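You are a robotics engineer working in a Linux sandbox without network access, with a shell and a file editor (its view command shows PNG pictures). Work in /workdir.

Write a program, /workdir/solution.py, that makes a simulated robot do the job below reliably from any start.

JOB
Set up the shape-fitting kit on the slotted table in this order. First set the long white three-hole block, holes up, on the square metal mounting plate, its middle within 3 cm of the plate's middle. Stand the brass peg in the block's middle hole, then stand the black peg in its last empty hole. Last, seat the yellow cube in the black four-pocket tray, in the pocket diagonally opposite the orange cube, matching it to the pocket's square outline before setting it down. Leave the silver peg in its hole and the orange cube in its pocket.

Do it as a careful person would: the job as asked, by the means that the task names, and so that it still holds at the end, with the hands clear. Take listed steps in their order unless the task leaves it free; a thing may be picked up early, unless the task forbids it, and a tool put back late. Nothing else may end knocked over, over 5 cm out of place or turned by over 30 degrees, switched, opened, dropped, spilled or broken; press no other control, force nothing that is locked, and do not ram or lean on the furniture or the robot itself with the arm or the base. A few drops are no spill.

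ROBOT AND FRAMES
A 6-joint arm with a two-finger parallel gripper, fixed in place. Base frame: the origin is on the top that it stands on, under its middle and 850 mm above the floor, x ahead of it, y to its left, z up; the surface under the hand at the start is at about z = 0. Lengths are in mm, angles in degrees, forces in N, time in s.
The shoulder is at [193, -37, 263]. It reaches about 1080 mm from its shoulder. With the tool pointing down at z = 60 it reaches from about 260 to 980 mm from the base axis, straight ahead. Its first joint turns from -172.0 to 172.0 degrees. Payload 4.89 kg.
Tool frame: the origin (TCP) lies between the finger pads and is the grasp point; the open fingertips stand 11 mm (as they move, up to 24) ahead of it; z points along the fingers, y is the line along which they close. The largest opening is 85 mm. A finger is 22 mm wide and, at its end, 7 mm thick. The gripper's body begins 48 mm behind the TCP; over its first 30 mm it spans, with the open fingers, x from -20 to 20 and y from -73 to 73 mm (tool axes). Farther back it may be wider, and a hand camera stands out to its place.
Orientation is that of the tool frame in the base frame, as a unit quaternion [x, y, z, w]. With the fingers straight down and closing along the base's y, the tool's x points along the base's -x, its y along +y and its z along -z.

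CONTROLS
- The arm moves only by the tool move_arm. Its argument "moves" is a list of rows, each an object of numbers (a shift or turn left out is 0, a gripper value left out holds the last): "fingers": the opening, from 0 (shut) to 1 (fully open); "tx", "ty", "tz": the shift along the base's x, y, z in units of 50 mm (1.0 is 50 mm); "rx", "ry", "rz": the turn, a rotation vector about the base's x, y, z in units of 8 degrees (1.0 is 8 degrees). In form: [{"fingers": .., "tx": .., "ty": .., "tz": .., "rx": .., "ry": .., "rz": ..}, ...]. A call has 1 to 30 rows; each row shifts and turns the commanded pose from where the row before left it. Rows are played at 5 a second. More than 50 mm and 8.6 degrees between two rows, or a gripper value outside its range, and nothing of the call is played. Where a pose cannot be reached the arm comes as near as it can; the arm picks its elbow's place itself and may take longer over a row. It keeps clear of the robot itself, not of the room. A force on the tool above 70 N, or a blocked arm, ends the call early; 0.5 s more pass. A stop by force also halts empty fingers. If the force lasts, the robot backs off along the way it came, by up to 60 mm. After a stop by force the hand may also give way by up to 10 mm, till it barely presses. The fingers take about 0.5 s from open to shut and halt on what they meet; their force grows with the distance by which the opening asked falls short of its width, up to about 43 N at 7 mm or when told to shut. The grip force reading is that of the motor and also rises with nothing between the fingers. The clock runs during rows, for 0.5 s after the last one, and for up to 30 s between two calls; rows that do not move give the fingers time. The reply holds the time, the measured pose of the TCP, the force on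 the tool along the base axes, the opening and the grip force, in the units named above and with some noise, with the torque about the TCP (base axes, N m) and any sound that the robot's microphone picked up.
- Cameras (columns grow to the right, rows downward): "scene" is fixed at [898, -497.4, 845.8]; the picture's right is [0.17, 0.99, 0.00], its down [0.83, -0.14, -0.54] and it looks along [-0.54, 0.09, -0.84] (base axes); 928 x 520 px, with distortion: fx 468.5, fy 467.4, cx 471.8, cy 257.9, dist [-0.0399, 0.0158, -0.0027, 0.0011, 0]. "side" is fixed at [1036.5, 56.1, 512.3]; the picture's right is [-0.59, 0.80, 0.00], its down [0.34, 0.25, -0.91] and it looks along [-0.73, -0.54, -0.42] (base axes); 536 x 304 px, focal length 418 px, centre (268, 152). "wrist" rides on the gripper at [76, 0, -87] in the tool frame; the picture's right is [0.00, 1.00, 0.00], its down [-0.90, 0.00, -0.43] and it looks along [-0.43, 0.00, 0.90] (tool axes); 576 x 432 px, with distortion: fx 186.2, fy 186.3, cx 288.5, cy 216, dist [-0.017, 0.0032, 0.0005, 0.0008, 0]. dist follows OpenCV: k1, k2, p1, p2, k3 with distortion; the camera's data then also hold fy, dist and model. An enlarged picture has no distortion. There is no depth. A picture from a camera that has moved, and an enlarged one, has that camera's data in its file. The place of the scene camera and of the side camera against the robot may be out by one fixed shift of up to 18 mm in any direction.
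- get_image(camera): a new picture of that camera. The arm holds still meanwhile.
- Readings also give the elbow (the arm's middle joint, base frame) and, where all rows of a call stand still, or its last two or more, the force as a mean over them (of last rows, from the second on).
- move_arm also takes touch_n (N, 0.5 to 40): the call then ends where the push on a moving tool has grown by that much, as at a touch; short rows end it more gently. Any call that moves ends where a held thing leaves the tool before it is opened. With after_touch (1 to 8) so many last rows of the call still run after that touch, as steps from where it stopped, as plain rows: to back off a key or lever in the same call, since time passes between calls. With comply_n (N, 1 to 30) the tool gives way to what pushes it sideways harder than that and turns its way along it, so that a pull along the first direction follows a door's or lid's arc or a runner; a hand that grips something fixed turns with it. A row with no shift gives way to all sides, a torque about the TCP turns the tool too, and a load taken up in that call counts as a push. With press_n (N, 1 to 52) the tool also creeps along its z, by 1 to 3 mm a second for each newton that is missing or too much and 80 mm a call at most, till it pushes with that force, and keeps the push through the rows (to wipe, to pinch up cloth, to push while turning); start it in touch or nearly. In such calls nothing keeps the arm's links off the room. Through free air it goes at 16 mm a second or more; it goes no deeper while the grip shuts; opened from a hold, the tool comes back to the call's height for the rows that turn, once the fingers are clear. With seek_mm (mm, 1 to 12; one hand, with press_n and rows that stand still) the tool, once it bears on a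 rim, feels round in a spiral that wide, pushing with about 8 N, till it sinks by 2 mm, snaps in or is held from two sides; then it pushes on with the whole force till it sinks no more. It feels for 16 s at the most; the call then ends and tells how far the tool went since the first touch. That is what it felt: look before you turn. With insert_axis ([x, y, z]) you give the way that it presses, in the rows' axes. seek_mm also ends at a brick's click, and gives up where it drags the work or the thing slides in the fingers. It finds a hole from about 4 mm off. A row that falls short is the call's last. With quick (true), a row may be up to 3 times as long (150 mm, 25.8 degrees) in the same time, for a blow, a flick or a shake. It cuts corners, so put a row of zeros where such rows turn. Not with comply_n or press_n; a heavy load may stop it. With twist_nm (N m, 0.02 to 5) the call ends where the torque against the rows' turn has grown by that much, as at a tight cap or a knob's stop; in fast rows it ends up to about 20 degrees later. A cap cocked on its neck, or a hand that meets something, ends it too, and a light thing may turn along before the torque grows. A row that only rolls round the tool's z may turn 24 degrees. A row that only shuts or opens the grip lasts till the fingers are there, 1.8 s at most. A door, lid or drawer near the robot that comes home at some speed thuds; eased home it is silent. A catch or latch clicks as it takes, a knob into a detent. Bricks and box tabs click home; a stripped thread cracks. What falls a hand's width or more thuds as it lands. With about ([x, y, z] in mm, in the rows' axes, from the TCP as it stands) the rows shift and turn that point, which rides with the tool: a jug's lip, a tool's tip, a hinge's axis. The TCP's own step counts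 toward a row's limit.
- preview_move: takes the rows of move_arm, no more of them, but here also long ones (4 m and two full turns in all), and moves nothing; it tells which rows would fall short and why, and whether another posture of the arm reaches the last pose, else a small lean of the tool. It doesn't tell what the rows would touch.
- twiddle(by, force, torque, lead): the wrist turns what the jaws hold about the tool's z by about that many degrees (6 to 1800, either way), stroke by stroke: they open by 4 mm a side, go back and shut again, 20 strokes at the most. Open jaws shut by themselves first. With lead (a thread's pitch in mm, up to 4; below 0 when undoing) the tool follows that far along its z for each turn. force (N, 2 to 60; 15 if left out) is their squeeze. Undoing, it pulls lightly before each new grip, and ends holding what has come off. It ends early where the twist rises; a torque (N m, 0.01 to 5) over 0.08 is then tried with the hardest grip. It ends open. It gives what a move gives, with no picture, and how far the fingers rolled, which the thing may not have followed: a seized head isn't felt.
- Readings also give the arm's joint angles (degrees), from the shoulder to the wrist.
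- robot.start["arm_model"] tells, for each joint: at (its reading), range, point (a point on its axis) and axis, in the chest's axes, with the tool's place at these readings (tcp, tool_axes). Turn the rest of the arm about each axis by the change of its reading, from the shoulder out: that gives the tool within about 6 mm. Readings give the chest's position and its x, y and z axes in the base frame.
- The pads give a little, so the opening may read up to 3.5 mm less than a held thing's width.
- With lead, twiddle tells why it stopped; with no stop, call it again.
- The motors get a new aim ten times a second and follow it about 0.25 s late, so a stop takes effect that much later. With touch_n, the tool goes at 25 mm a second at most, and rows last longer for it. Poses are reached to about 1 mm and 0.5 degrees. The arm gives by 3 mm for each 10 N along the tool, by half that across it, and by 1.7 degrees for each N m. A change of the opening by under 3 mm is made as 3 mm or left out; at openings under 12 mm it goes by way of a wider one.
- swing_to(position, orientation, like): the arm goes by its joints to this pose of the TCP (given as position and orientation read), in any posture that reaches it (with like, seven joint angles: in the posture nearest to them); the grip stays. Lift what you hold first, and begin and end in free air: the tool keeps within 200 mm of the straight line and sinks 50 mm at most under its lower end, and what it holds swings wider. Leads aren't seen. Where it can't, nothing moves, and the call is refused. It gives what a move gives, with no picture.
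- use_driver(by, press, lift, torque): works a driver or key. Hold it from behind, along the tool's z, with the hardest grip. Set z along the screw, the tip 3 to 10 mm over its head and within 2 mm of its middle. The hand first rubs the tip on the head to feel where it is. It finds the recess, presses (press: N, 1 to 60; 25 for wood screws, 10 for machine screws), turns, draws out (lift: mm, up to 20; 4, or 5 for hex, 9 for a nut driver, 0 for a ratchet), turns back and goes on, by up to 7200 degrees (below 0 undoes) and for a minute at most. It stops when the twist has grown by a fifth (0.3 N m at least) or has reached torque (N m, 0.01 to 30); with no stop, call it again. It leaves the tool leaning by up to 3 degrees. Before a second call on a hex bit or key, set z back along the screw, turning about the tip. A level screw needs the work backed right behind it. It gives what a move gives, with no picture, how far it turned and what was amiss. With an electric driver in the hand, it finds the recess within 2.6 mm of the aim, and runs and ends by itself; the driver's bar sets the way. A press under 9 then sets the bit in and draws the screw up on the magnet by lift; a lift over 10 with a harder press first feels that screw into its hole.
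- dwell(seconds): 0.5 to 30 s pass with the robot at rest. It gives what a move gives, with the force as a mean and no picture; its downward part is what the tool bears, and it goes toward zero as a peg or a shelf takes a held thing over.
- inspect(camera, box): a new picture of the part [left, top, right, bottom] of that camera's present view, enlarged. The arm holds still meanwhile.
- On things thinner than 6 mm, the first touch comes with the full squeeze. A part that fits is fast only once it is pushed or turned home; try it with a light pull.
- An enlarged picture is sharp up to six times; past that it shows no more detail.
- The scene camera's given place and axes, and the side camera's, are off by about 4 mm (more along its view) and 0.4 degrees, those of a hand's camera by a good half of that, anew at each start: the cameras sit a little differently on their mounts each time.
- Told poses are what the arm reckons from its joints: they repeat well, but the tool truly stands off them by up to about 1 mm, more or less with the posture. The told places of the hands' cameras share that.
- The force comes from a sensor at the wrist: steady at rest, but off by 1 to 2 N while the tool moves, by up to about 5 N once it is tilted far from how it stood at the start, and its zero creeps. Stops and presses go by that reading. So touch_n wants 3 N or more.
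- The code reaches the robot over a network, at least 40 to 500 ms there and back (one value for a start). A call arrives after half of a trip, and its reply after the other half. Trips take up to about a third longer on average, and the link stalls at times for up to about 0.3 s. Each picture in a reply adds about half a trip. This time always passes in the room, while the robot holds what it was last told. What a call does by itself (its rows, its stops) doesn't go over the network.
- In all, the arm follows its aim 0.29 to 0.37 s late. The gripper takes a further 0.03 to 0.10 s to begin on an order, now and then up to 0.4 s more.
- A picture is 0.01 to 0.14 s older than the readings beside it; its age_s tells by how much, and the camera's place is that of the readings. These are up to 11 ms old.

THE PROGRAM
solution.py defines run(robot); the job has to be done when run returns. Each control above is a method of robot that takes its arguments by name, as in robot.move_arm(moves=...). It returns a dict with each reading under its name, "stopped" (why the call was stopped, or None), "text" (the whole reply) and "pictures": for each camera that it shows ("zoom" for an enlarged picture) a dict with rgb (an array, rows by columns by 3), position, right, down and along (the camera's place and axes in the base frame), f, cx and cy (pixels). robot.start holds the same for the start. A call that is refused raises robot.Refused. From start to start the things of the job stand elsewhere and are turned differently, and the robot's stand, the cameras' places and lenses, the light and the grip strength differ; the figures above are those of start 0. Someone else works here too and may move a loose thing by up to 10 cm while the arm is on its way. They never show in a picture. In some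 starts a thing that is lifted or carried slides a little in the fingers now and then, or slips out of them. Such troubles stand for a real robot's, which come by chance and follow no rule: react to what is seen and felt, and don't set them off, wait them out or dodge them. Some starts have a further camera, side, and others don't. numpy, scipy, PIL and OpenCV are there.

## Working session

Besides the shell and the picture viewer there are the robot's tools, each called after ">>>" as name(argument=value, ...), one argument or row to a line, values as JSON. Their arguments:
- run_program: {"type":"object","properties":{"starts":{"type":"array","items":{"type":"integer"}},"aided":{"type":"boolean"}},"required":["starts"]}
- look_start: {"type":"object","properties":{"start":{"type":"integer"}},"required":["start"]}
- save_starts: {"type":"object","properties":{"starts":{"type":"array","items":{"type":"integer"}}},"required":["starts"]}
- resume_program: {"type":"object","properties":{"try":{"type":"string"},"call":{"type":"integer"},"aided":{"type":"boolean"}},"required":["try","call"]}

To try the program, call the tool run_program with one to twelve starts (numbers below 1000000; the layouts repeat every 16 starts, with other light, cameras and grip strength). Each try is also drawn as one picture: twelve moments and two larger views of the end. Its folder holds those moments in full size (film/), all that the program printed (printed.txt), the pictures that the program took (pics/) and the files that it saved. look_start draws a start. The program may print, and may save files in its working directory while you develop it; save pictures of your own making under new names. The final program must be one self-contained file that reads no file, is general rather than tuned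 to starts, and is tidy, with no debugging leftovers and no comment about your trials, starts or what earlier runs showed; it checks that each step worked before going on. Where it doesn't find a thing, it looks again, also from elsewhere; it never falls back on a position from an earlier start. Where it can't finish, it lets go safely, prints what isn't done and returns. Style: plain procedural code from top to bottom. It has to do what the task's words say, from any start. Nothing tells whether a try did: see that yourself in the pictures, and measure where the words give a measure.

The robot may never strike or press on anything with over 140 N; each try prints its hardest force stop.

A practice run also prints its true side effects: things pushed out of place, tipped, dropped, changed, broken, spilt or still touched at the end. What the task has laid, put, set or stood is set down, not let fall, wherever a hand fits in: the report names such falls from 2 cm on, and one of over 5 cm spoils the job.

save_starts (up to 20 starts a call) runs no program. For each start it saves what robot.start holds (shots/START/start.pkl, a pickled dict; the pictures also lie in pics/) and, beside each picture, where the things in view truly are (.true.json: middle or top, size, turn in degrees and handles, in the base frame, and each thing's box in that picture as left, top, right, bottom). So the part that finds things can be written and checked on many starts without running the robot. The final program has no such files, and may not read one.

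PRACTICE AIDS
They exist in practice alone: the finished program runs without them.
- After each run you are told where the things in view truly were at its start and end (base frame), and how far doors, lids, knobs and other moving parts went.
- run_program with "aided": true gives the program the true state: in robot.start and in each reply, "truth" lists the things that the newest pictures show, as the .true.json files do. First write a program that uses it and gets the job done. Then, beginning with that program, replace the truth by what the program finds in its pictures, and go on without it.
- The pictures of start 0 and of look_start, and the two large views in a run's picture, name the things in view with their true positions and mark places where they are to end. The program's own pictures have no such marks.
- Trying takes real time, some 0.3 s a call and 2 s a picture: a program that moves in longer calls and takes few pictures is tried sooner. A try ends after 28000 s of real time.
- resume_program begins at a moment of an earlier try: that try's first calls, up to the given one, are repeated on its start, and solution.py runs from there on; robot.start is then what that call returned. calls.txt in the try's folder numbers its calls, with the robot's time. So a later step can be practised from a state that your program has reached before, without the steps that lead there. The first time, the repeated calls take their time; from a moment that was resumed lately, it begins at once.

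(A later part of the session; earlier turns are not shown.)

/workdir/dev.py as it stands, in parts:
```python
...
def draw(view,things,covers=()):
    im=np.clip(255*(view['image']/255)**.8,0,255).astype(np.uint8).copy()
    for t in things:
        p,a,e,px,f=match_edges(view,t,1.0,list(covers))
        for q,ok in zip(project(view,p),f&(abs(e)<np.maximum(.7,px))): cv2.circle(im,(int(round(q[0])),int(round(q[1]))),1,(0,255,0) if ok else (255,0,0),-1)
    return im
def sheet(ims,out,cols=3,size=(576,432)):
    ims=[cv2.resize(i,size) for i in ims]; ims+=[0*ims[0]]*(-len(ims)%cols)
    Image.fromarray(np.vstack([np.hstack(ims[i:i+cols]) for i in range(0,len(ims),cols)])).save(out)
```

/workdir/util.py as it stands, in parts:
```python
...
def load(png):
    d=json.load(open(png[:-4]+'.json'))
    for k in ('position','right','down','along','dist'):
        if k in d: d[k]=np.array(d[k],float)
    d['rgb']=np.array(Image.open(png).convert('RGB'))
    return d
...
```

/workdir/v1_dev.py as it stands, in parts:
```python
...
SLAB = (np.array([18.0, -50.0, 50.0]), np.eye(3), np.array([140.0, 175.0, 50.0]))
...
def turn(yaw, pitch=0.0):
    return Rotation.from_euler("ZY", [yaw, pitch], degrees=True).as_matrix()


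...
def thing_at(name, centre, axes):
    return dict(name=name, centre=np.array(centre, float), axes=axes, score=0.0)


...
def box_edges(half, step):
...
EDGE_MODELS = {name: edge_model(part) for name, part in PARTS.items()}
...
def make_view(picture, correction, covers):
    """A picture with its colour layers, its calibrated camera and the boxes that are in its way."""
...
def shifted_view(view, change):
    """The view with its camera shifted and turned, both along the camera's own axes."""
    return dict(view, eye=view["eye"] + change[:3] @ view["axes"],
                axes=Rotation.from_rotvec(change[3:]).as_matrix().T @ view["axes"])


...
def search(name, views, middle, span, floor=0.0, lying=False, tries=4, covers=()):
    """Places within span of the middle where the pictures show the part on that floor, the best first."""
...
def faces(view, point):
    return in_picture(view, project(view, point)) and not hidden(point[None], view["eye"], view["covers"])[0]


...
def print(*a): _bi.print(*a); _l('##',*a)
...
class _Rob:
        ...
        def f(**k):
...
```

```bash
cd /workdir && cat > t8.py <<'EOF'
import pickle,glob,numpy as np
for d in sorted(glob.glob('runs/00[789]*')):
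    S=pickle.load(open(d+'/shots.pkl','rb'))
    last={}; out=[]
    first_grip=min([s['n'] for s in S if s['held']]+[999])
    for s in S:
        for k,t in s['truth'].items():
            if k in last and np.linalg.norm(t['c']-last[k])>4 and (s['n']<first_grip or k not in('peg block','aluminium peg','brass peg','plastic peg','yellow cube')):
                out.append((s['n'],k,last[k].round(),t['c'].round()))
            last[k]=t['c']
    # parts that moved before their own first grip
    nm={'brass peg':'brass peg','black peg':'plastic peg','yellow cube':'yellow cube'}
    for a,b in nm.items():
        g=min([s['n'] for s in S if s['held'] and s['held']['name']==a]+[999])
        cs=[(s['n'],s['truth'][b]['c']) for s in S if b in s['truth'] and s['n']<g]
        for (n0,c0),(n1,c1) in zip(cs,cs[1:]):
            if np.linalg.norm(c0-c1)>4: out.append((n1,b,c0.round(),c1.round()))
    print(d,first_grip,out)
print(S[-1]['truth'].keys())
EOF
OMP_NUM_THREADS=1 python t8.py; grep -n -B1 -A3 "touch_n" runs/009_start9/calls.txt | sed -n 1,24p | cut -c1-220
```

```text
runs/007_start16 27 [(4, 'socket screw', array([ 645., -147.,  104.]), array([ 654., -201.,  104.])), (5, 'socket screw', array([ 654., -201.,  104.]), array([ 645., -147.,  104.])), (7, 'socket screw', array([ 645., -147.,  104.]), array([ 654., -201.,  104.])), (13, 'blue cube', array([ 196., -924.,   25.]), array([ 575., -849.,   25.])), (14, 'blue cube', array([ 575., -849.,   25.]), array([ 196., -924.,   25.])), (15, 'blue cube', array([ 196., -924.,   25.]), array([ 575., -849.,   25.])), (16, 'socket screw', array([ 654., -201.,  104.]), array([ 610., -176.,  104.])), (17, 'socket screw', array([ 610., -176.,  104.]), array([ 645., -147.,  104.])), (18, 'blue cube', array([ 575., -849.,   25.]), array([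 196., -924.,   25.])), (27, "peg block's middle hole", array([ 278., -364.,    5.]), array([ 277., -363.,   49.])), (27, "peg block's right hole", array([ 278., -319.,    5.]), array([ 277., -318.,   49.])), (28, "peg block's middle hole", array([ 277., -363.,   49.]), array([ 215., -553.,   80.])), (28, "peg block's right hole", array([ 277., -318.,   49.]), array([ 215., -508.,   80.])), (29, "peg block's middle hole", array([ 215., -553.,   80.]), array([ 215., -552.,   35.])), (29, "peg block's right hole", array([ 215., -508.,   80.]), array([ 215., -507.,   35.])), (30, "peg block's middle hole", array([ 215., -552.,   35.]), array([ 215., -552.,   20.])), (30, "peg block's right hole", array([ 215., -507.,   35.]), array([ 215., -507.,   20.])), (31, 'blue cube', array([ 196., -924.,   25.]), array([ 575., -849.,   25.])), (32, 'blue cube', array([ 575., -849.,   25.]), array([ 196., -924.,   25.])), (33, 'blue cube', array([ 196., -924.,   25.]), array([ 575., -849.,   25.])), (35, 'socket screw', array([ 645., -147.,  104.]), array([ 654., -201.,  104.])), (39, 'blue cube', array([ 575., -849.,   25.]), array([ 196., -924.,   25.])), (42, 'blue cube', array([ 196., -924.,   25.]), array([ 575., -849.,   25.])), (43, 'blue cube', array([ 575., -849.,   25.]), array([ 196., -924.,   25.])), (44, 'blue cube', array([ 196., -924.,   25.]), array([ 575., -849.,   25.])), (45, 'socket screw', array([ 654., -201.,  104.]), array([ 610., -176.,  104.])), (46, 'socket screw', array([ 610., -176.,  104.]), array([ 645., -147.,  104.])), (50, 'blue cube', array([ 575., -849.,   25.]), array([ 196., -924.,   25.])), (54, 'blue cube', array([ 196., -924.,   25.]), array([ 575., -849.,   25.])), (56, 'socket screw', array([ 645., -147.,  104.]), array([ 610., -176.,  104.])),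 (58, 'socket screw', array([ 610., -176.,  104.]), array([ 645., -147.,  104.])), (59, 'socket screw', array([ 645., -147.,  104.]), array([ 610., -176.,  104.])), (70, 'blue cube', array([ 575., -849.,   25.]), array([ 196., -924.,   25.])), (71, 'blue cube', array([ 196., -924.,   25.]), array([ 575., -849.,   25.]))]
runs/008_start10 27 [(8, 'blue cube', array([ 121., -156.,   25.]), array([ 442., -370.,   25.])), (16, 'socket screw', array([988.,  76., 104.]), array([956.,  32., 104.])), (18, 'blue cube', array([ 442., -370.,   25.]), array([ 121., -156.,   25.])), (23, 'socket screw', array([956.,  32., 104.]), array([988.,  76., 104.])), (24, 'socket screw', array([988.,  76., 104.]), array([956.,  32., 104.])), (25, 'socket screw', array([956.,  32., 104.]), array([988.,  76., 104.])), (27, "peg block's middle hole", array([804., 170.,   5.]), array([804., 170.,  49.])), (27, "peg block's right hole", array([836., 202.,   5.]), array([836., 202.,  49.])), (28, "peg block's middle hole", array([804., 170.,  49.]), array([398.,  96.,  81.])), (28, "peg block's right hole", array([836., 202.,  49.]), array([430., 127.,  80.])), (29, "peg block's middle hole", array([398.,  96.,  81.]), array([398.,  94.,  33.])), (29, "peg block's right hole", array([430., 127.,  80.]), array([430., 126.,  33.])), (30, "peg block's middle hole", array([398.,  94.,  33.]), array([398.,  95.,  20.])), (30, "peg block's right hole", array([430., 126.,  33.]), array([430., 127.,  20.])), (30, 'blue cube', array([ 121., -156.,   25.]), array([ 442., -370.,   25.])), (32, 'socket screw', array([988.,  76., 104.]), array([956.,  32., 104.])), (37, 'blue cube', array([ 442., -370.,   25.]), array([ 121., -156.,   25.])), (39, 'blue cube', array([ 121., -156.,   25.]), array([ 442., -370.,   25.])),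 (41, 'socket screw', array([956.,  32., 104.]), array([943.,  80., 104.])), (46, 'blue cube', array([ 442., -370.,   25.]), array([ 121., -156.,   25.])), (46, 'socket screw', array([943.,  80., 104.]), array([988.,  76., 104.])), (49, 'blue cube', array([ 121., -156.,   25.]), array([ 442., -370.,   25.])), (51, 'socket screw', array([988.,  76., 104.]), array([956.,  32., 104.])), (52, 'socket screw', array([956.,  32., 104.]), array([988.,  76., 104.])), (58, 'socket screw', array([988.,  76., 104.]), array([943.,  80., 104.])), (60, 'socket screw', array([943.,  80., 104.]), array([956.,  32., 104.])), (61, 'socket screw', array([956.,  32., 104.]), array([988.,  76., 104.]))]
runs/008_start13 27 [(4, 'socket screw', array([645., -97., 104.]), array([ 654., -151.,  104.])), (5, 'socket screw', array([ 654., -151.,  104.]), array([ 610., -126.,  104.])), (6, 'socket screw', array([ 610., -126.,  104.]), array([645., -97., 104.])), (8, 'blue cube', array([ 196., -874.,   25.]), array([ 575., -799.,   25.])), (9, 'blue cube', array([ 575., -799.,   25.]), array([ 196., -874.,   25.])), (14, 'blue cube', array([ 196., -874.,   25.]), array([ 575., -799.,   25.])), (15, 'socket screw', array([645., -97., 104.]), array([ 654., -151.,  104.])), (16, 'socket screw', array([ 654., -151.,  104.]), array([ 610., -126.,  104.])), (18, 'blue cube', array([ 575., -799.,   25.]), array([ 196., -874.,   25.])), (23, 'socket screw', array([ 610., -126.,  104.]), array([645., -97., 104.])), (24, 'socket screw', array([645., -97., 104.]), array([ 654., -151.,  104.])), (27, "peg block's middle hole", array([ 433., -145.,    5.]), array([ 433., -145.,   50.])), (27, "peg block's right hole", array([ 433., -100.,    5.]), array([ 433., -100.,   50.])), (28, "peg block's middle hole", array([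 433., -145.,   50.]), array([ 216., -500.,   77.])), (28, "peg block's right hole", array([ 433., -100.,   50.]), array([ 216., -455.,   80.])), (29, "peg block's middle hole", array([ 216., -500.,   77.]), array([ 214., -500.,   33.])), (29, "peg block's right hole", array([ 216., -455.,   80.]), array([ 214., -455.,   34.])), (30, "peg block's middle hole", array([ 214., -500.,   33.]), array([ 214., -501.,   20.])), (30, "peg block's right hole", array([ 214., -455.,   34.]), array([ 214., -456.,   20.])), (31, 'blue cube', array([ 196., -874.,   25.]), array([ 575., -799.,   25.])), (32, 'socket screw', array([ 654., -151.,  104.]), array([645., -97., 104.])), (33, 'socket screw', array([645., -97., 104.]), array([ 654., -151.,  104.])), (37, 'blue cube', array([ 575., -799.,   25.]), array([ 196., -874.,   25.])), (37, 'socket screw', array([ 654., -151.,  104.]), array([ 610., -126.,  104.])), (38, 'blue cube', array([ 196., -874.,   25.]), array([ 575., -799.,   25.])), (39, 'blue cube', array([ 575., -799.,   25.]), array([ 196., -874.,   25.])), (40, 'socket screw', array([ 610., -126.,  104.]), array([ 654., -151.,  104.])), (41, 'socket screw', array([ 654., -151.,  104.]), array([645., -97., 104.])), (42, 'socket screw', array([645., -97., 104.]), array([ 654., -151.,  104.])), (46, 'socket screw', array([ 654., -151.,  104.]), array([645., -97., 104.])), (47, 'socket screw', array([645., -97., 104.]), array([ 654., -151.,  104.])), (53, 'blue cube', array([ 196., -874.,   25.]), array([ 575., -799.,   25.])), (54, 'socket screw', array([ 654., -151.,  104.]), array([645., -97., 104.])), (55, 'socket screw', array([645., -97., 104.]), array([ 654., -151.,  104.])), (56, 'socket screw', array([ 654., -151.,  104.]), array([645., -97., 104.])), (59, 'blue cube',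 array([ 575., -799.,   25.]), array([ 196., -874.,   25.])), (62, 'blue cube', array([ 196., -874.,   25.]), array([ 575., -799.,   25.])), (64, 'socket screw', array([645., -97., 104.]), array([ 610., -126.,  104.])), (66, 'socket screw', array([ 610., -126.,  104.]), array([ 654., -151.,  104.])), (70, 'socket screw', array([ 654., -151.,  104.]), array([ 610., -126.,  104.])), (74, 'blue cube', array([ 575., -799.,   25.]), array([ 196., -874.,   25.])), (75, 'blue cube', array([ 196., -874.,   25.]), array([ 575., -799.,   25.]))]
runs/008_start2 27 [(6, 'socket screw', array([ 624., -610.,  104.]), array([ 653., -645.,  104.])), (9, 'blue cube', array([-124., -196.,   25.]), array([ -49., -575.,   25.])), (15, 'socket screw', array([ 653., -645.,  104.]), array([ 599., -654.,  104.])), (17, 'socket screw', array([ 599., -654.,  104.]), array([ 653., -645.,  104.])), (19, 'blue cube', array([ -49., -575.,   25.]), array([-124., -196.,   25.])), (23, 'blue cube', array([-124., -196.,   25.]), array([ -49., -575.,   25.])), (23, 'socket screw', array([ 653., -645.,  104.]), array([ 624., -610.,  104.])), (24, 'socket screw', array([ 624., -610.,  104.]), array([ 653., -645.,  104.])), (25, 'socket screw', array([ 653., -645.,  104.]), array([ 599., -654.,  104.])), (27, "peg block's middle hole", array([ 309., -425.,    5.]), array([ 309., -424.,   49.])), (27, "peg block's right hole", array([ 354., -425.,    5.]), array([ 354., -424.,   49.])), (28, "peg block's middle hole", array([ 309., -424.,   49.]), array([ 249., -215.,   80.])), (28, "peg block's right hole", array([ 354., -424.,   49.]), array([ 294., -215.,   80.])), (28, 'blue cube', array([ -49., -575.,   25.]), array([-124., -196.,   25.])), (29, "peg block's middle hole", array([ 249., -215.,   80.]), array([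 249., -215.,   33.])), (29, "peg block's right hole", array([ 294., -215.,   80.]), array([ 294., -215.,   33.])), (30, "peg block's middle hole", array([ 249., -215.,   33.]), array([ 249., -215.,   20.])), (30, "peg block's right hole", array([ 294., -215.,   33.]), array([ 294., -215.,   20.])), (30, 'blue cube', array([-124., -196.,   25.]), array([ -49., -575.,   25.])), (37, 'blue cube', array([ -49., -575.,   25.]), array([-124., -196.,   25.])), (39, 'blue cube', array([-124., -196.,   25.]), array([ -49., -575.,   25.])), (41, 'socket screw', array([ 599., -654.,  104.]), array([ 653., -645.,  104.])), (46, 'blue cube', array([ -49., -575.,   25.]), array([-124., -196.,   25.])), (51, 'blue cube', array([-124., -196.,   25.]), array([ -49., -575.,   25.])), (53, 'socket screw', array([ 653., -645.,  104.]), array([ 599., -654.,  104.])), (54, 'socket screw', array([ 599., -654.,  104.]), array([ 653., -645.,  104.])), (60, 'socket screw', array([ 653., -645.,  104.]), array([ 624., -610.,  104.])), (63, 'socket screw', array([ 624., -610.,  104.]), array([ 599., -654.,  104.])), (64, 'socket screw', array([ 599., -654.,  104.]), array([ 653., -645.,  104.]))]
runs/008_start3 27 [(7, 'socket screw', array([605., 320., 104.]), array([560., 352., 104.])), (12, 'blue cube', array([ 792., -515.,   25.]), array([1007., -194.,   25.])), (14, 'socket screw', array([560., 352., 104.]), array([556., 306., 104.])), (18, 'blue cube', array([1007., -194.,   25.]), array([ 792., -515.,   25.])), (27, "peg block's middle hole", array([586.,  99.,   5.]), array([586., 100.,  50.])), (27, "peg block's right hole", array([555., 131.,   5.]), array([555., 132.,  50.])), (28, "peg block's middle hole", array([586., 100.,  50.]), array([ 543., -236.,   79.])), (28, "peg block's right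 hole", array([555., 132.,  50.]), array([ 511., -205.,   79.])), (29, "peg block's middle hole", array([ 543., -236.,   79.]), array([ 542., -238.,   34.])), (29, "peg block's right hole", array([ 511., -205.,   79.]), array([ 510., -206.,   34.])), (30, "peg block's middle hole", array([ 542., -238.,   34.]), array([ 542., -238.,   20.])), (30, "peg block's right hole", array([ 510., -206.,   34.]), array([ 510., -206.,   20.])), (31, 'blue cube', array([ 792., -515.,   25.]), array([1007., -194.,   25.])), (37, 'blue cube', array([1007., -194.,   25.]), array([ 792., -515.,   25.])), (40, 'blue cube', array([ 792., -515.,   25.]), array([1007., -194.,   25.])), (46, 'blue cube', array([1007., -194.,   25.]), array([ 792., -515.,   25.])), (50, 'blue cube', array([ 792., -515.,   25.]), array([1007., -194.,   25.])), (53, 'blue cube', array([1007., -194.,   25.]), array([ 792., -515.,   25.])), (54, 'blue cube', array([ 792., -515.,   25.]), array([1007., -194.,   25.])), (63, 'blue cube', array([1007., -194.,   25.]), array([ 792., -515.,   25.])), (64, 'blue cube', array([ 792., -515.,   25.]), array([1007., -194.,   25.]))]
runs/008_start5 27 [(4, 'socket screw', array([ 645., -147.,  104.]), array([ 654., -201.,  104.])), (5, 'socket screw', array([ 654., -201.,  104.]), array([ 610., -176.,  104.])), (6, 'socket screw', array([ 610., -176.,  104.]), array([ 645., -147.,  104.])), (14, 'blue cube', array([ 196., -924.,   25.]), array([ 575., -849.,   25.])), (18, 'blue cube', array([ 575., -849.,   25.]), array([ 196., -924.,   25.])), (23, 'blue cube', array([ 196., -924.,   25.]), array([ 575., -849.,   25.])), (27, "peg block's middle hole", array([ 351., -475.,    5.]), array([ 350., -475.,   47.])), (27, "peg block's right hole", array([ 351., -430.,    5.]),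 array([ 350., -430.,   49.])), (28, "peg block's middle hole", array([ 350., -475.,   47.]), array([ 216., -550.,   78.])), (28, "peg block's right hole", array([ 350., -430.,   49.]), array([ 216., -506.,   84.])), (28, 'blue cube', array([ 575., -849.,   25.]), array([ 196., -924.,   25.])), (29, "peg block's middle hole", array([ 216., -550.,   78.]), array([ 215., -549.,   31.])), (29, "peg block's right hole", array([ 216., -506.,   84.]), array([ 215., -505.,   35.])), (31, "peg block's middle hole", array([ 216., -550.,   33.]), array([ 216., -551.,   20.])), (31, "peg block's right hole", array([ 216., -505.,   34.]), array([ 216., -506.,   20.])), (32, 'blue cube', array([ 196., -924.,   25.]), array([ 575., -849.,   25.])), (38, 'blue cube', array([ 575., -849.,   25.]), array([ 196., -924.,   25.])), (41, 'blue cube', array([ 196., -924.,   25.]), array([ 575., -849.,   25.])), (47, 'blue cube', array([ 575., -849.,   25.]), array([ 196., -924.,   25.])), (48, 'blue cube', array([ 196., -924.,   25.]), array([ 575., -849.,   25.])), (49, 'blue cube', array([ 575., -849.,   25.]), array([ 196., -924.,   25.])), (50, 'blue cube', array([ 196., -924.,   25.]), array([ 575., -849.,   25.])), (53, 'blue cube', array([ 575., -849.,   25.]), array([ 196., -924.,   25.])), (55, 'blue cube', array([ 196., -924.,   25.]), array([ 575., -849.,   25.])), (60, 'blue cube', array([ 575., -849.,   25.]), array([ 196., -924.,   25.])), (63, 'blue cube', array([ 196., -924.,   25.]), array([ 575., -849.,   25.])), (66, 'blue cube', array([ 575., -849.,   25.]), array([ 196., -924.,   25.])), (71, 'blue cube', array([ 196., -924.,   25.]), array([ 575., -849.,   25.])), (76, 'blue cube', array([ 575., -849.,   25.]), array([ 196., -924.,   25.])), (77, 'blue cube', array([ 196.,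 -924.,   25.]), array([ 575., -849.,   25.]))]
< truncated lines 7-12 >
...146., -924.,   25.]), array([ 525., -849.,   25.]))]
runs/009_start25 30 [(7, 'socket screw', array([ 599., -654.,  104.]), array([ 653., -645.,  104.])), (8, 'blue cube', array([-124., -196.,   25.]), array([ -49., -575.,   25.])), (8, 'socket screw', array([ 653., -645.,  104.]), array([ 624., -610.,  104.])), (12, 'socket screw', array([ 624., -610.,  104.]), array([ 653., -645.,  104.])), (13, 'socket screw', array([ 653., -645.,  104.]), array([ 599., -654.,  104.])), (18, 'socket screw', array([ 599., -654.,  104.]), array([ 624., -610.,  104.])), (22, 'blue cube', array([ -49., -575.,   25.]), array([-124., -196.,   25.])), (26, 'socket screw', array([ 624., -610.,  104.]), array([ 599., -654.,  104.])), (30, "peg block's middle hole", array([ 463., -171.,    5.]), array([ 463., -170.,   49.])), (30, "peg block's right hole", array([ 508., -171.,    5.]), array([ 508., -170.,   49.])), (31, "peg block's middle hole", array([ 463., -170.,   49.]), array([ 249., -215.,   80.])), (31, "peg block's right hole", array([ 508., -170.,   49.]), array([ 294., -215.,   80.])), (32, "peg block's middle hole", array([ 249., -215.,   80.]), array([ 248., -214.,   34.])), (32, "peg block's right hole", array([ 294., -215.,   80.]), array([ 293., -214.,   34.])), (33, "peg block's middle hole", array([ 248., -214.,   34.]), array([ 248., -214.,   20.])), (33, "peg block's right hole", array([ 293., -214.,   34.]), array([ 293., -214.,   20.])), (33, 'blue cube', array([-124., -196.,   25.]), array([ -49., -575.,   25.])), (40, 'blue cube', array([ -49., -575.,   25.]), array([-124., -196.,   25.])), (42, 'blue cube', array([-124., -196.,   25.]), array([ -49., -575.,   25.])), (49, 'blue cube', array([ -49.,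 -575.,   25.]), array([-124., -196.,   25.])), (51, 'blue cube', array([-124., -196.,   25.]), array([ -49., -575.,   25.])), (54, 'socket screw', array([ 599., -654.,  104.]), array([ 624., -610.,  104.])), (62, 'socket screw', array([ 624., -610.,  104.]), array([ 599., -654.,  104.])), (63, 'socket screw', array([ 599., -654.,  104.]), array([ 624., -610.,  104.]))]
runs/009_start26 30 [(8, 'blue cube', array([ 121., -156.,   25.]), array([ 442., -370.,   25.])), (14, 'socket screw', array([988.,  76., 104.]), array([956.,  32., 104.])), (18, 'socket screw', array([956.,  32., 104.]), array([943.,  80., 104.])), (21, 'blue cube', array([ 442., -370.,   25.]), array([ 121., -156.,   25.])), (30, "peg block's middle hole", array([804., 170.,   5.]), array([804., 171.,  49.])), (30, "peg block's right hole", array([836., 202.,   5.]), array([835., 202.,  49.])), (31, "peg block's middle hole", array([804., 171.,  49.]), array([399.,  95.,  79.])), (31, "peg block's right hole", array([835., 202.,  49.]), array([431., 127.,  79.])), (32, "peg block's middle hole", array([399.,  95.,  79.]), array([398.,  95.,  33.])), (32, "peg block's right hole", array([431., 127.,  79.]), array([430., 128.,  33.])), (33, "peg block's middle hole", array([398.,  95.,  33.]), array([399.,  96.,  20.])), (33, "peg block's right hole", array([430., 128.,  33.]), array([430., 128.,  20.])), (33, 'blue cube', array([ 121., -156.,   25.]), array([ 442., -370.,   25.])), (40, 'blue cube', array([ 442., -370.,   25.]), array([ 121., -156.,   25.])), (43, 'blue cube', array([ 121., -156.,   25.]), array([ 442., -370.,   25.])), (50, 'blue cube', array([ 442., -370.,   25.]), array([ 121., -156.,   25.])), (54, 'blue cube', array([ 121., -156.,   25.]), array([ 442., -370.,   25.])), (45, 'yellow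 cube', array([ 518., -562.,   25.]), array([1039., -113., -150.])), (50, 'yellow cube', array([1039., -113., -150.]), array([ 518., -562.,   25.]))]
runs/009_start27 30 [(4, 'socket screw', array([ 645., -147.,  104.]), array([ 654., -201.,  104.])), (5, 'socket screw', array([ 654., -201.,  104.]), array([ 645., -147.,  104.])), (12, 'blue cube', array([ 196., -924.,   25.]), array([ 575., -849.,   25.])), (14, 'socket screw', array([ 645., -147.,  104.]), array([ 654., -201.,  104.])), (15, 'socket screw', array([ 654., -201.,  104.]), array([ 645., -147.,  104.])), (16, 'socket screw', array([ 645., -147.,  104.]), array([ 654., -201.,  104.])), (19, 'blue cube', array([ 575., -849.,   25.]), array([ 196., -924.,   25.])), (27, 'socket screw', array([ 654., -201.,  104.]), array([ 645., -147.,  104.])), (30, "peg block's middle hole", array([ 229., -272.,    5.]), array([ 229., -272.,   50.])), (30, "peg block's right hole", array([ 229., -227.,    5.]), array([ 229., -227.,   50.])), (31, "peg block's middle hole", array([ 229., -272.,   50.]), array([ 215., -551.,  170.])), (31, "peg block's right hole", array([ 229., -227.,   50.]), array([ 215., -506.,  170.])), (32, "peg block's middle hole", array([ 215., -551.,  170.]), array([ 214., -551.,   35.])), (32, "peg block's right hole", array([ 215., -506.,  170.]), array([ 214., -506.,   35.])), (33, "peg block's middle hole", array([ 214., -551.,   35.]), array([ 214., -552.,   20.])), (33, "peg block's right hole", array([ 214., -506.,   35.]), array([ 214., -507.,   20.])), (34, 'blue cube', array([ 196., -924.,   25.]), array([ 575., -849.,   25.])), (36, 'socket screw', array([ 645., -147.,  104.]), array([ 654., -201.,  104.])), (40, 'blue cube', array([ 575., -849.,   25.]), array([ 196., -924.,   25.])), (46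, 'blue cube', array([ 196., -924.,   25.]), array([ 575., -849.,   25.])), (48, 'socket screw', array([ 654., -201.,  104.]), array([ 645., -147.,  104.])), (53, 'blue cube', array([ 575., -849.,   25.]), array([ 196., -924.,   25.])), (55, 'blue cube', array([ 196., -924.,   25.]), array([ 575., -849.,   25.])), (56, 'socket screw', array([ 645., -147.,  104.]), array([ 654., -201.,  104.])), (57, 'socket screw', array([ 654., -201.,  104.]), array([ 610., -176.,  104.])), (58, 'blue cube', array([ 575., -849.,   25.]), array([ 196., -924.,   25.])), (59, 'blue cube', array([ 196., -924.,   25.]), array([ 575., -849.,   25.])), (67, 'socket screw', array([ 610., -176.,  104.]), array([ 654., -201.,  104.])), (68, 'socket screw', array([ 654., -201.,  104.]), array([ 610., -176.,  104.])), (69, 'blue cube', array([ 575., -849.,   25.]), array([ 196., -924.,   25.])), (70, 'blue cube', array([ 196., -924.,   25.]), array([ 575., -849.,   25.]))]
runs/009_start28 30 [(2, 'blue cube', array([ -24., -196.,   25.]), array([  51., -575.,   25.])), (7, 'socket screw', array([ 724., -610.,  104.]), array([ 753., -645.,  104.])), (13, 'socket screw', array([ 753., -645.,  104.]), array([ 699., -654.,  104.])), (14, 'socket screw', array([ 699., -654.,  104.]), array([ 753., -645.,  104.])), (21, 'blue cube', array([  51., -575.,   25.]), array([ -24., -196.,   25.])), (30, "peg block's middle hole", array([ 558., -348.,    5.]), array([ 558., -348.,   49.])), (30, "peg block's right hole", array([ 603., -348.,    5.]), array([ 603., -348.,   49.])), (31, "peg block's middle hole", array([ 558., -348.,   49.]), array([ 350., -214.,   81.])), (31, "peg block's right hole", array([ 603., -348.,   49.]), array([ 395., -214.,   80.])), (32, "peg block's middle hole", array([ 350., -214.,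   81.]), array([ 349., -213.,   34.])), (32, "peg block's right hole", array([ 395., -214.,   80.]), array([ 394., -214.,   34.])), (33, "peg block's middle hole", array([ 349., -213.,   34.]), array([ 349., -214.,   20.])), (33, "peg block's right hole", array([ 394., -214.,   34.]), array([ 394., -214.,   20.])), (33, 'blue cube', array([ -24., -196.,   25.]), array([  51., -575.,   25.])), (35, 'socket screw', array([ 753., -645.,  104.]), array([ 699., -654.,  104.])), (40, 'blue cube', array([  51., -575.,   25.]), array([ -24., -196.,   25.])), (46, 'blue cube', array([ -24., -196.,   25.]), array([  51., -575.,   25.])), (48, 'socket screw', array([ 699., -654.,  104.]), array([ 724., -610.,  104.])), (49, 'socket screw', array([ 724., -610.,  104.]), array([ 753., -645.,  104.])), (51, 'socket screw', array([ 753., -645.,  104.]), array([ 724., -610.,  104.])), (52, 'socket screw', array([ 724., -610.,  104.]), array([ 753., -645.,  104.])), (53, 'blue cube', array([  51., -575.,   25.]), array([ -24., -196.,   25.])), (58, 'blue cube', array([ -24., -196.,   25.]), array([  51., -575.,   25.])), (60, 'socket screw', array([ 753., -645.,  104.]), array([ 699., -654.,  104.])), (61, 'socket screw', array([ 699., -654.,  104.]), array([ 753., -645.,  104.])), (67, 'socket screw', array([ 753., -645.,  104.]), array([ 724., -610.,  104.])), (69, 'socket screw', array([ 724., -610.,  104.]), array([ 699., -654.,  104.])), (70, 'socket screw', array([ 699., -654.,  104.]), array([ 753., -645.,  104.]))]
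runs/009_start30 30 [(6, 'socket screw', array([ 654., -201.,  104.]), array([ 610., -176.,  104.])), (7, 'socket screw', array([ 610., -176.,  104.]), array([ 645., -147.,  104.])), (11, 'blue cube', array([ 196., -924.,   25.]), array([ 575., -849.,   25.])), (20, 'blue cube', array([ 575., -849.,   25.]), array([ 196., -924.,   25.])), (30, "peg block's middle hole", array([ 350., -391.,    5.]), array([ 350., -390.,   49.])), (30, "peg block's right hole", array([ 350., -346.,    5.]), array([ 350., -345.,   49.])), (31, "peg block's middle hole", array([ 350., -390.,   49.]), array([ 216., -552.,   80.])), (31, "peg block's right hole", array([ 350., -345.,   49.]), array([ 216., -507.,   81.])), (32, "peg block's middle hole", array([ 216., -552.,   80.]), array([ 215., -551.,   35.])), (32, "peg block's right hole", array([ 216., -507.,   81.]), array([ 215., -506.,   35.])), (33, "peg block's middle hole", array([ 215., -551.,   35.]), array([ 215., -551.,   20.])), (33, "peg block's right hole", array([ 215., -506.,   35.]), array([ 215., -506.,   20.])), (34, 'blue cube', array([ 196., -924.,   25.]), array([ 575., -849.,   25.])), (40, 'blue cube', array([ 575., -849.,   25.]), array([ 196., -924.,   25.])), (43, 'blue cube', array([ 196., -924.,   25.]), array([ 575., -849.,   25.])), (49, 'blue cube', array([ 575., -849.,   25.]), array([ 196., -924.,   25.])), (52, 'blue cube', array([ 196., -924.,   25.]), array([ 575., -849.,   25.])), (55, 'blue cube', array([ 575., -849.,   25.]), array([ 196., -924.,   25.])), (56, 'blue cube', array([ 196., -924.,   25.]), array([ 575., -849.,   25.])), (57, 'blue cube', array([ 575., -849.,   25.]), array([ 196., -924.,   25.])), (60, 'blue cube', array([ 196., -924.,   25.]), array([ 575., -849.,   25.])), (66, 'blue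 cube', array([ 575., -849.,   25.]), array([ 196., -924.,   25.])), (67, 'blue cube', array([ 196., -924.,   25.]), array([ 575., -849.,   25.]))]
runs/009_start31 30 [(3, 'socket screw', array([ 645., -147.,  104.]), array([ 654., -201.,  104.])), (6, 'socket screw', array([ 654., -201.,  104.]), array([ 610., -176.,  104.])), (7, 'socket screw', array([ 610., -176.,  104.]), array([ 645., -147.,  104.])), (11, 'blue cube', array([ 196., -924.,   25.]), array([ 575., -849.,   25.])), (19, 'blue cube', array([ 575., -849.,   25.]), array([ 196., -924.,   25.])), (27, 'blue cube', array([ 196., -924.,   25.]), array([ 575., -849.,   25.])), (30, "peg block's middle hole", array([ 383., -506.,    5.]), array([ 383., -506.,   50.])), (30, "peg block's right hole", array([ 383., -461.,    5.]), array([ 383., -461.,   50.])), (31, "peg block's middle hole", array([ 383., -506.,   50.]), array([ 216., -551.,   79.])), (31, "peg block's right hole", array([ 383., -461.,   50.]), array([ 216., -506.,   79.])), (31, 'blue cube', array([ 575., -849.,   25.]), array([ 196., -924.,   25.])), (32, "peg block's middle hole", array([ 216., -551.,   79.]), array([ 215., -551.,   35.])), (32, "peg block's right hole", array([ 216., -506.,   79.]), array([ 215., -506.,   34.])), (33, "peg block's middle hole", array([ 215., -551.,   35.]), array([ 215., -551.,   20.])), (33, "peg block's right hole", array([ 215., -506.,   34.]), array([ 215., -506.,   20.])), (34, 'blue cube', array([ 196., -924.,   25.]), array([ 575., -849.,   25.])), (40, 'blue cube', array([ 575., -849.,   25.]), array([ 196., -924.,   25.])), (45, 'blue cube', array([ 196., -924.,   25.]), array([ 575., -849.,   25.])), (51, 'blue cube', array([ 575., -849.,   25.]), array([ 196., -924.,   25.])), (56, 'blue cube',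 array([ 196., -924.,   25.]), array([ 575., -849.,   25.])), (68, 'blue cube', array([ 575., -849.,   25.]), array([ 196., -924.,   25.])), (69, 'blue cube', array([ 196., -924.,   25.]), array([ 575., -849.,   25.]))]
runs/009_start9 30 [(7, 'socket screw', array([ 599., -654.,  104.]), array([ 653., -645.,  104.])), (8, 'blue cube', array([-124., -196.,   25.]), array([ -49., -575.,   25.])), (11, 'socket screw', array([ 653., -645.,  104.]), array([ 599., -654.,  104.])), (12, 'socket screw', array([ 599., -654.,  104.]), array([ 653., -645.,  104.])), (13, 'socket screw', array([ 653., -645.,  104.]), array([ 599., -654.,  104.])), (18, 'socket screw', array([ 599., -654.,  104.]), array([ 624., -610.,  104.])), (26, 'socket screw', array([ 624., -610.,  104.]), array([ 653., -645.,  104.])), (30, "peg block's middle hole", array([ 463., -171.,    5.]), array([ 463., -171.,   49.])), (30, "peg block's right hole", array([ 508., -171.,    5.]), array([ 508., -171.,   49.])), (31, "peg block's middle hole", array([ 463., -171.,   49.]), array([ 249., -215.,   80.])), (31, "peg block's right hole", array([ 508., -171.,   49.]), array([ 294., -215.,   81.])), (32, "peg block's middle hole", array([ 249., -215.,   80.]), array([ 249., -214.,   34.])), (32, "peg block's right hole", array([ 294., -215.,   81.]), array([ 294., -215.,   34.])), (34, "peg block's middle hole", array([ 249., -214.,   34.]), array([ 249., -214.,   20.])), (34, "peg block's right hole", array([ 294., -214.,   34.]), array([ 294., -214.,   20.])), (36, 'socket screw', array([ 653., -645.,  104.]), array([ 599., -654.,  104.])), (51, 'socket screw', array([ 599., -654.,  104.]), array([ 653., -645.,  104.])), (71, 'socket screw', array([ 653., -645.,  104.]), array([ 599., -654.,  104.])), (72, 'socket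 screw', array([ 599., -654.,  104.]), array([ 653., -645.,  104.])), (78, 'socket screw', array([ 653., -645.,  104.]), array([ 599., -654.,  104.])), (81, 'socket screw', array([ 599., -654.,  104.]), array([ 653., -645.,  104.]))]
dict_keys(['peg block', 'mounting plate', 'brass peg', "peg block's middle hole", 'plastic peg', "peg block's right hole", 'yellow cube', "pallet's back right pocket", 'aluminium peg', 'orange cube', 'blue cube', 'red cube', 'cube pallet', 'white cube', 'feeder power switch', 'hopper lid', 'socket screw', 'feeder cord', 'screw feeder', 'drilled aluminium bar', 'pendant power button', 'emergency stop button', 'teach pendant', 'feeder plug', 'upper table drawer', 'pendant cable'])
```

```bash
cd /workdir && cat dev.py | head -70; grep -l "feeder \[ 661.6" runs/*/log.txt; grep -l "feeder \[ 600.1" runs/*/log.txt; ls shots | tr '\n' ' '
```

```text
import pickle, glob, time, numpy as np, cv2
from PIL import Image
exec(open('/workdir/src/a_model.py').read()); exec(open('/workdir/src/b_vision.py').read())
TN={'plate':'mounting plate','block':'peg block','tray':'cube pallet','black peg':'plastic peg','silver peg':'aluminium peg','feeder':'screw feeder'}
def truth(T,n):
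    t=T.get(TN.get(n,n))
    if t is None: return None
    c=t['c'].copy()
    if n=='plate': c[2]-=7.5
    return thing_at(n,c,turn(t['yaw']))
def HAND(s): return np.array(s['reading']['position'],float),Rotation.from_quat(s['reading']['orientation']).as_matrix()
def V(s,corr=np.zeros(6)): return make_view(s['cam'],corr,gripper_boxes(*HAND(s),s['reading']['finger_gap'])[:-1])
def calib(views,t):
    best=None
    for back,a in [(b,a) for b in (0,-7,7) for a in (0,90)]:
        c0=np.r_[0,0,back,0,0,0.]
        f=fit(dict(t,axes=t["axes"]@turn(a)),[shifted_view(v,c0) for v in views],(8,8,0,0,0,5),reach=8,calibrate=True); f['correction']=f['correction']+c0
        if best is None or f['score']>best['score']: best=f
    return best
def draw(view,things,covers=()):
    im=np.clip(255*(view['image']/255)**.8,0,255).astype(np.uint8).copy()
    for t in things:
        p,a,e,px,f=match_edges(view,t,1.0,list(covers))
        for q,ok in zip(project(view,p),f&(abs(e)<np.maximum(.7,px))): cv2.circle(im,(int(round(q[0])),int(round(q[1]))),1,(0,255,0) if ok else (255,0,0),-1)
    return im
def sheet(ims,out,cols=3,size=(576,432)):
    ims=[cv2.resize(i,size) for i in ims]; ims+=[0*ims[0]]*(-len(ims)%cols)
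    Image.fromarray(np.vstack([np.hstack(ims[i:i+cols]) for i in range(0,len(ims),cols)])).save(out)
runs/009_start27/log.txt
runs/009_start24/log.txt
0 1 10 11 12 13 14 15 2 3 4 5 6 7 8 9 
```

```bash
cd /workdir
ls runs/009_start27/pics | head -5; python - <<'EOF'
import pickle,numpy as np
S=pickle.load(open('/workdir/runs/009_start27/shots.pkl','rb'))
print(len(S),S[3].keys(),S[3]['view'].keys(),S[3]['n'])
print(S[20]['truth']['screw feeder']); print(S[20]['truth']['hopper lid'])
EOF
grep -n "move_arm" runs/009_start9/calls.txt | sed -n 48,56p | cut -c1-200
```

```text
000_scene.json
000_scene.png
000_side.json
000_side.png
000_wrist.json
70 dict_keys(['n', 'truth', 'things', 'held', 'reading', 'view']) dict_keys(['eye', 'axes', 'focal', 'middle', 'distortion', 'covers']) 4
{'name': 'screw feeder', 'centre': [670.0, -171.0, 75.0], 'size': [119.0, 209.0, 149.0], 'yaw': 90.0, 'tilt': 0, 'foot_top_z': [0.0, 149.0], 'c': array([ 670., -171.,   75.])}
{'name': 'hopper lid', 'centre': [653.0, -171.0, 148.0], 'handles': [[710.0, -171.0, 152.0]], 'moves': 'turns', 'axis': [0.0, -1.0, 0.0], 'pivot': [588.0, -171.0, 149.0], 'now': -0.0, 'shut_open': [0.0, 110.0], 'c': array([ 653., -171.,  148.])}
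85:85 190.4 s move_arm
87:87 192.8 s move_arm
90:90 195.7 s move_arm
91:91 197.5 s move_arm
92:92 199.0 s move_arm
94:94 200.6 s move_arm
95:95 204.5 s move_arm
97:97 206.5 s move_arm
98:98 208.2 s move_arm
```

```bash
cd /workdir && ls runs/009_start27/pics | sed -n 6,16p; ls runs/009_start27/pics | wc -l; cat > t9.py <<'EOF'
import sys,glob,json,pickle,numpy as np,cv2
from PIL import Image
exec(open('/workdir/dev.py').read())
def load_run(d):
    S=pickle.load(open(d+'/shots.pkl','rb'))
    P=sorted(f for f in glob.glob(d+'/pics/*.png') if not f.split('/')[-1].startswith('000_'))
    assert len(P)==len(S),(len(P),len(S))
    return S,P
def view_of(s,p):
    rgb=np.array(Image.open(p).convert('RGB')); v=s['view']
    w=make_view(dict(rgb=rgb,position=v['eye'],right=v['axes'][0],down=v['axes'][1],along=v['axes'][2],f=v['focal'][0],fy=v['focal'][1],cx=v['middle'][0]+.5,cy=v['middle'][1]+.5,dist=v['distortion']),np.zeros(6),v['covers'])
    return w
EOF
python - <<'EOF'
exec(open('/workdir/t9.py').read())
S,P=load_run('/workdir/runs/009_start27')
t=thing_at('feeder',(650.5,-171,74.5),turn(0))
vs=[view_of(s,p) for s,p in zip(S[:20],P[:20])]
near=sorted([v for v in vs if faces(v,t['centre'])],key=lambda v:np.linalg.norm(v['eye']-t['centre']))[:4]
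sheet([draw(v,[t]) for v in near],'/workdir/pics/f.png',2)
EOF
```

```text
000_wrist.png
003_wrist.json
003_wrist.png
005_wrist.json
005_wrist.png
008_wrist.json
008_wrist.png
010_wrist.json
010_wrist.png
013_wrist.json
013_wrist.png
146
```

View /workdir/pics/f.png

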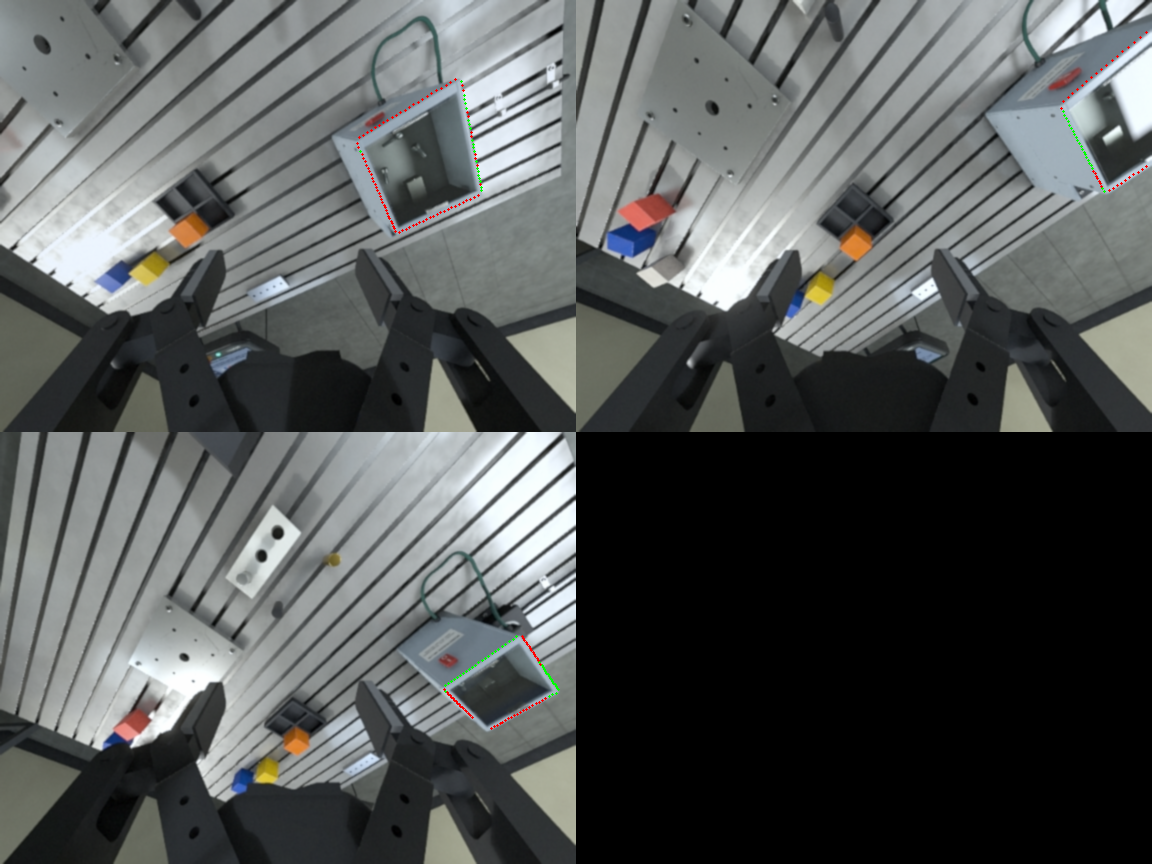

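```bash
cd /workdir && cat > t10.py <<'EOF'
exec(open('/workdir/t9.py').read())
import re
runs=sorted(glob.glob('/workdir/runs/00[789]*'))
data=[]
for d in runs[int(sys.argv[1])::2]:
    S,P=load_run(d)
    n=[i for i,s in enumerate(S) if s['view']['focal'][0]>200][0]
    line=[l for l in open(d+'/log.txt') if ' calib ' in l][0]
    g=re.findall(r'\[([^\]]*)\]',line); corr=np.r_[np.array(g[2].split(),float),np.radians(np.array(g[3].split(),float)/10)]
    vs=[shifted_view(view_of(s,p),corr) for s,p in zip(S[:n],P[:n])]
    T=S[-1]['truth'].get('screw feeder'); mid=np.mean([v['eye'] for v in vs],0)
    out=[]
    for name,sizes in dict(outer=[(152,119)],inner=[(136,103)],both=[(152,119),(136,103)]).items():
        E=[e for s in sizes for e in box_edges(np.array([*s,149])/2,5.0) if e[3][2]>.5]
        EDGE_MODELS['feeder']=(np.array(E),np.zeros(len(E)))
        r=search('feeder',vs,mid,800,covers=[SLAB])
        ok=[t for t in r if np.linalg.norm((t['centre']-T['c'])[:2])<40]; no=[t for t in r if np.linalg.norm((t['centre']-T['c'])[:2])>110]
        out.append('%s %.2f/%.2f'%(name,ok[0]['merit'] if ok else 0,no[0]['merit'] if no else 0))
    print(d[-12:],n,T['c'],*out,flush=True)
EOF
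(OMP_NUM_THREADS=1 python t10.py 0 > o0.txt 2>&1 &  OMP_NUM_THREADS=1 python t10.py 1 > o1.txt 2>&1; wait); cat o0.txt o1.txt
```

```text
/007_start16 17 [ 670. -171.   75.] outer 0.83/0.63 inner 0.81/0.49 both 0.73/0.37
/008_start13 17 [ 670. -121.   75.] outer 1.06/0.76 inner 0.98/0.50 both 0.78/0.61
s/008_start3 17 [595. 353.  75.] outer 1.00/0.59 inner 0.92/0.62 both 0.79/0.49
s/008_start7 17 [ 670. -171.   75.] outer 1.06/0.66 inner 0.96/0.69 both 0.84/0.55
/009_start17 20 [ 670. -172.   75.] outer 0.95/0.70 inner 0.87/0.63 both 0.78/0.42
/009_start22 20 [ 628. -670.   75.] outer 0.99/0.87 inner 0.87/0.65 both 0.85/0.57
/009_start25 20 [ 628. -670.   75.] outer 0.89/0.54 inner 0.82/0.50 both 0.83/0.47
/009_start27 20 [ 670. -171.   75.] outer 0.00/0.54 inner 0.90/0.58 both 0.65/0.34
/009_start30 20 [ 670. -171.   75.] outer 0.93/0.73 inner 0.91/0.51 both 0.80/0.44
s/009_start9 20 [ 628. -670.   75.] outer 1.00/0.59 inner 0.78/0.50 both 0.77/0.43
/008_start10 17 [989.  41.  75.] outer 0.00/0.57 inner 0.79/0.50 both 0.59/0.47
s/008_start2 17 [ 628. -670.   75.] outer 0.94/0.53 inner 0.79/0.50 both 0.77/0.53
s/008_start5 17 [ 670. -171.   75.] outer 1.06/0.53 inner 0.86/0.58 both 0.89/0.51
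/009_start11 20 [ 670. -171.   75.] outer 0.97/0.68 inner 0.90/0.68 both 0.81/0.49
/009_start20 20 [ 728. -670.   75.] outer 0.93/0.55 inner 0.86/0.61 both 0.83/0.45
/009_start24 20 [ 620. -171.   75.] outer 0.75/0.56 inner 0.97/0.48 both 0.74/0.54
/009_start26 20 [989.  41.  75.] outer 0.82/0.64 inner 0.90/0.51 both 0.75/0.41
/009_start28 20 [ 728. -670.   75.] outer 0.91/0.63 inner 0.87/0.56 both 0.83/0.43
/009_start31 20 [ 670. -171.   75.] outer 1.02/0.76 inner 0.86/0.79 both 0.79/0.53
```

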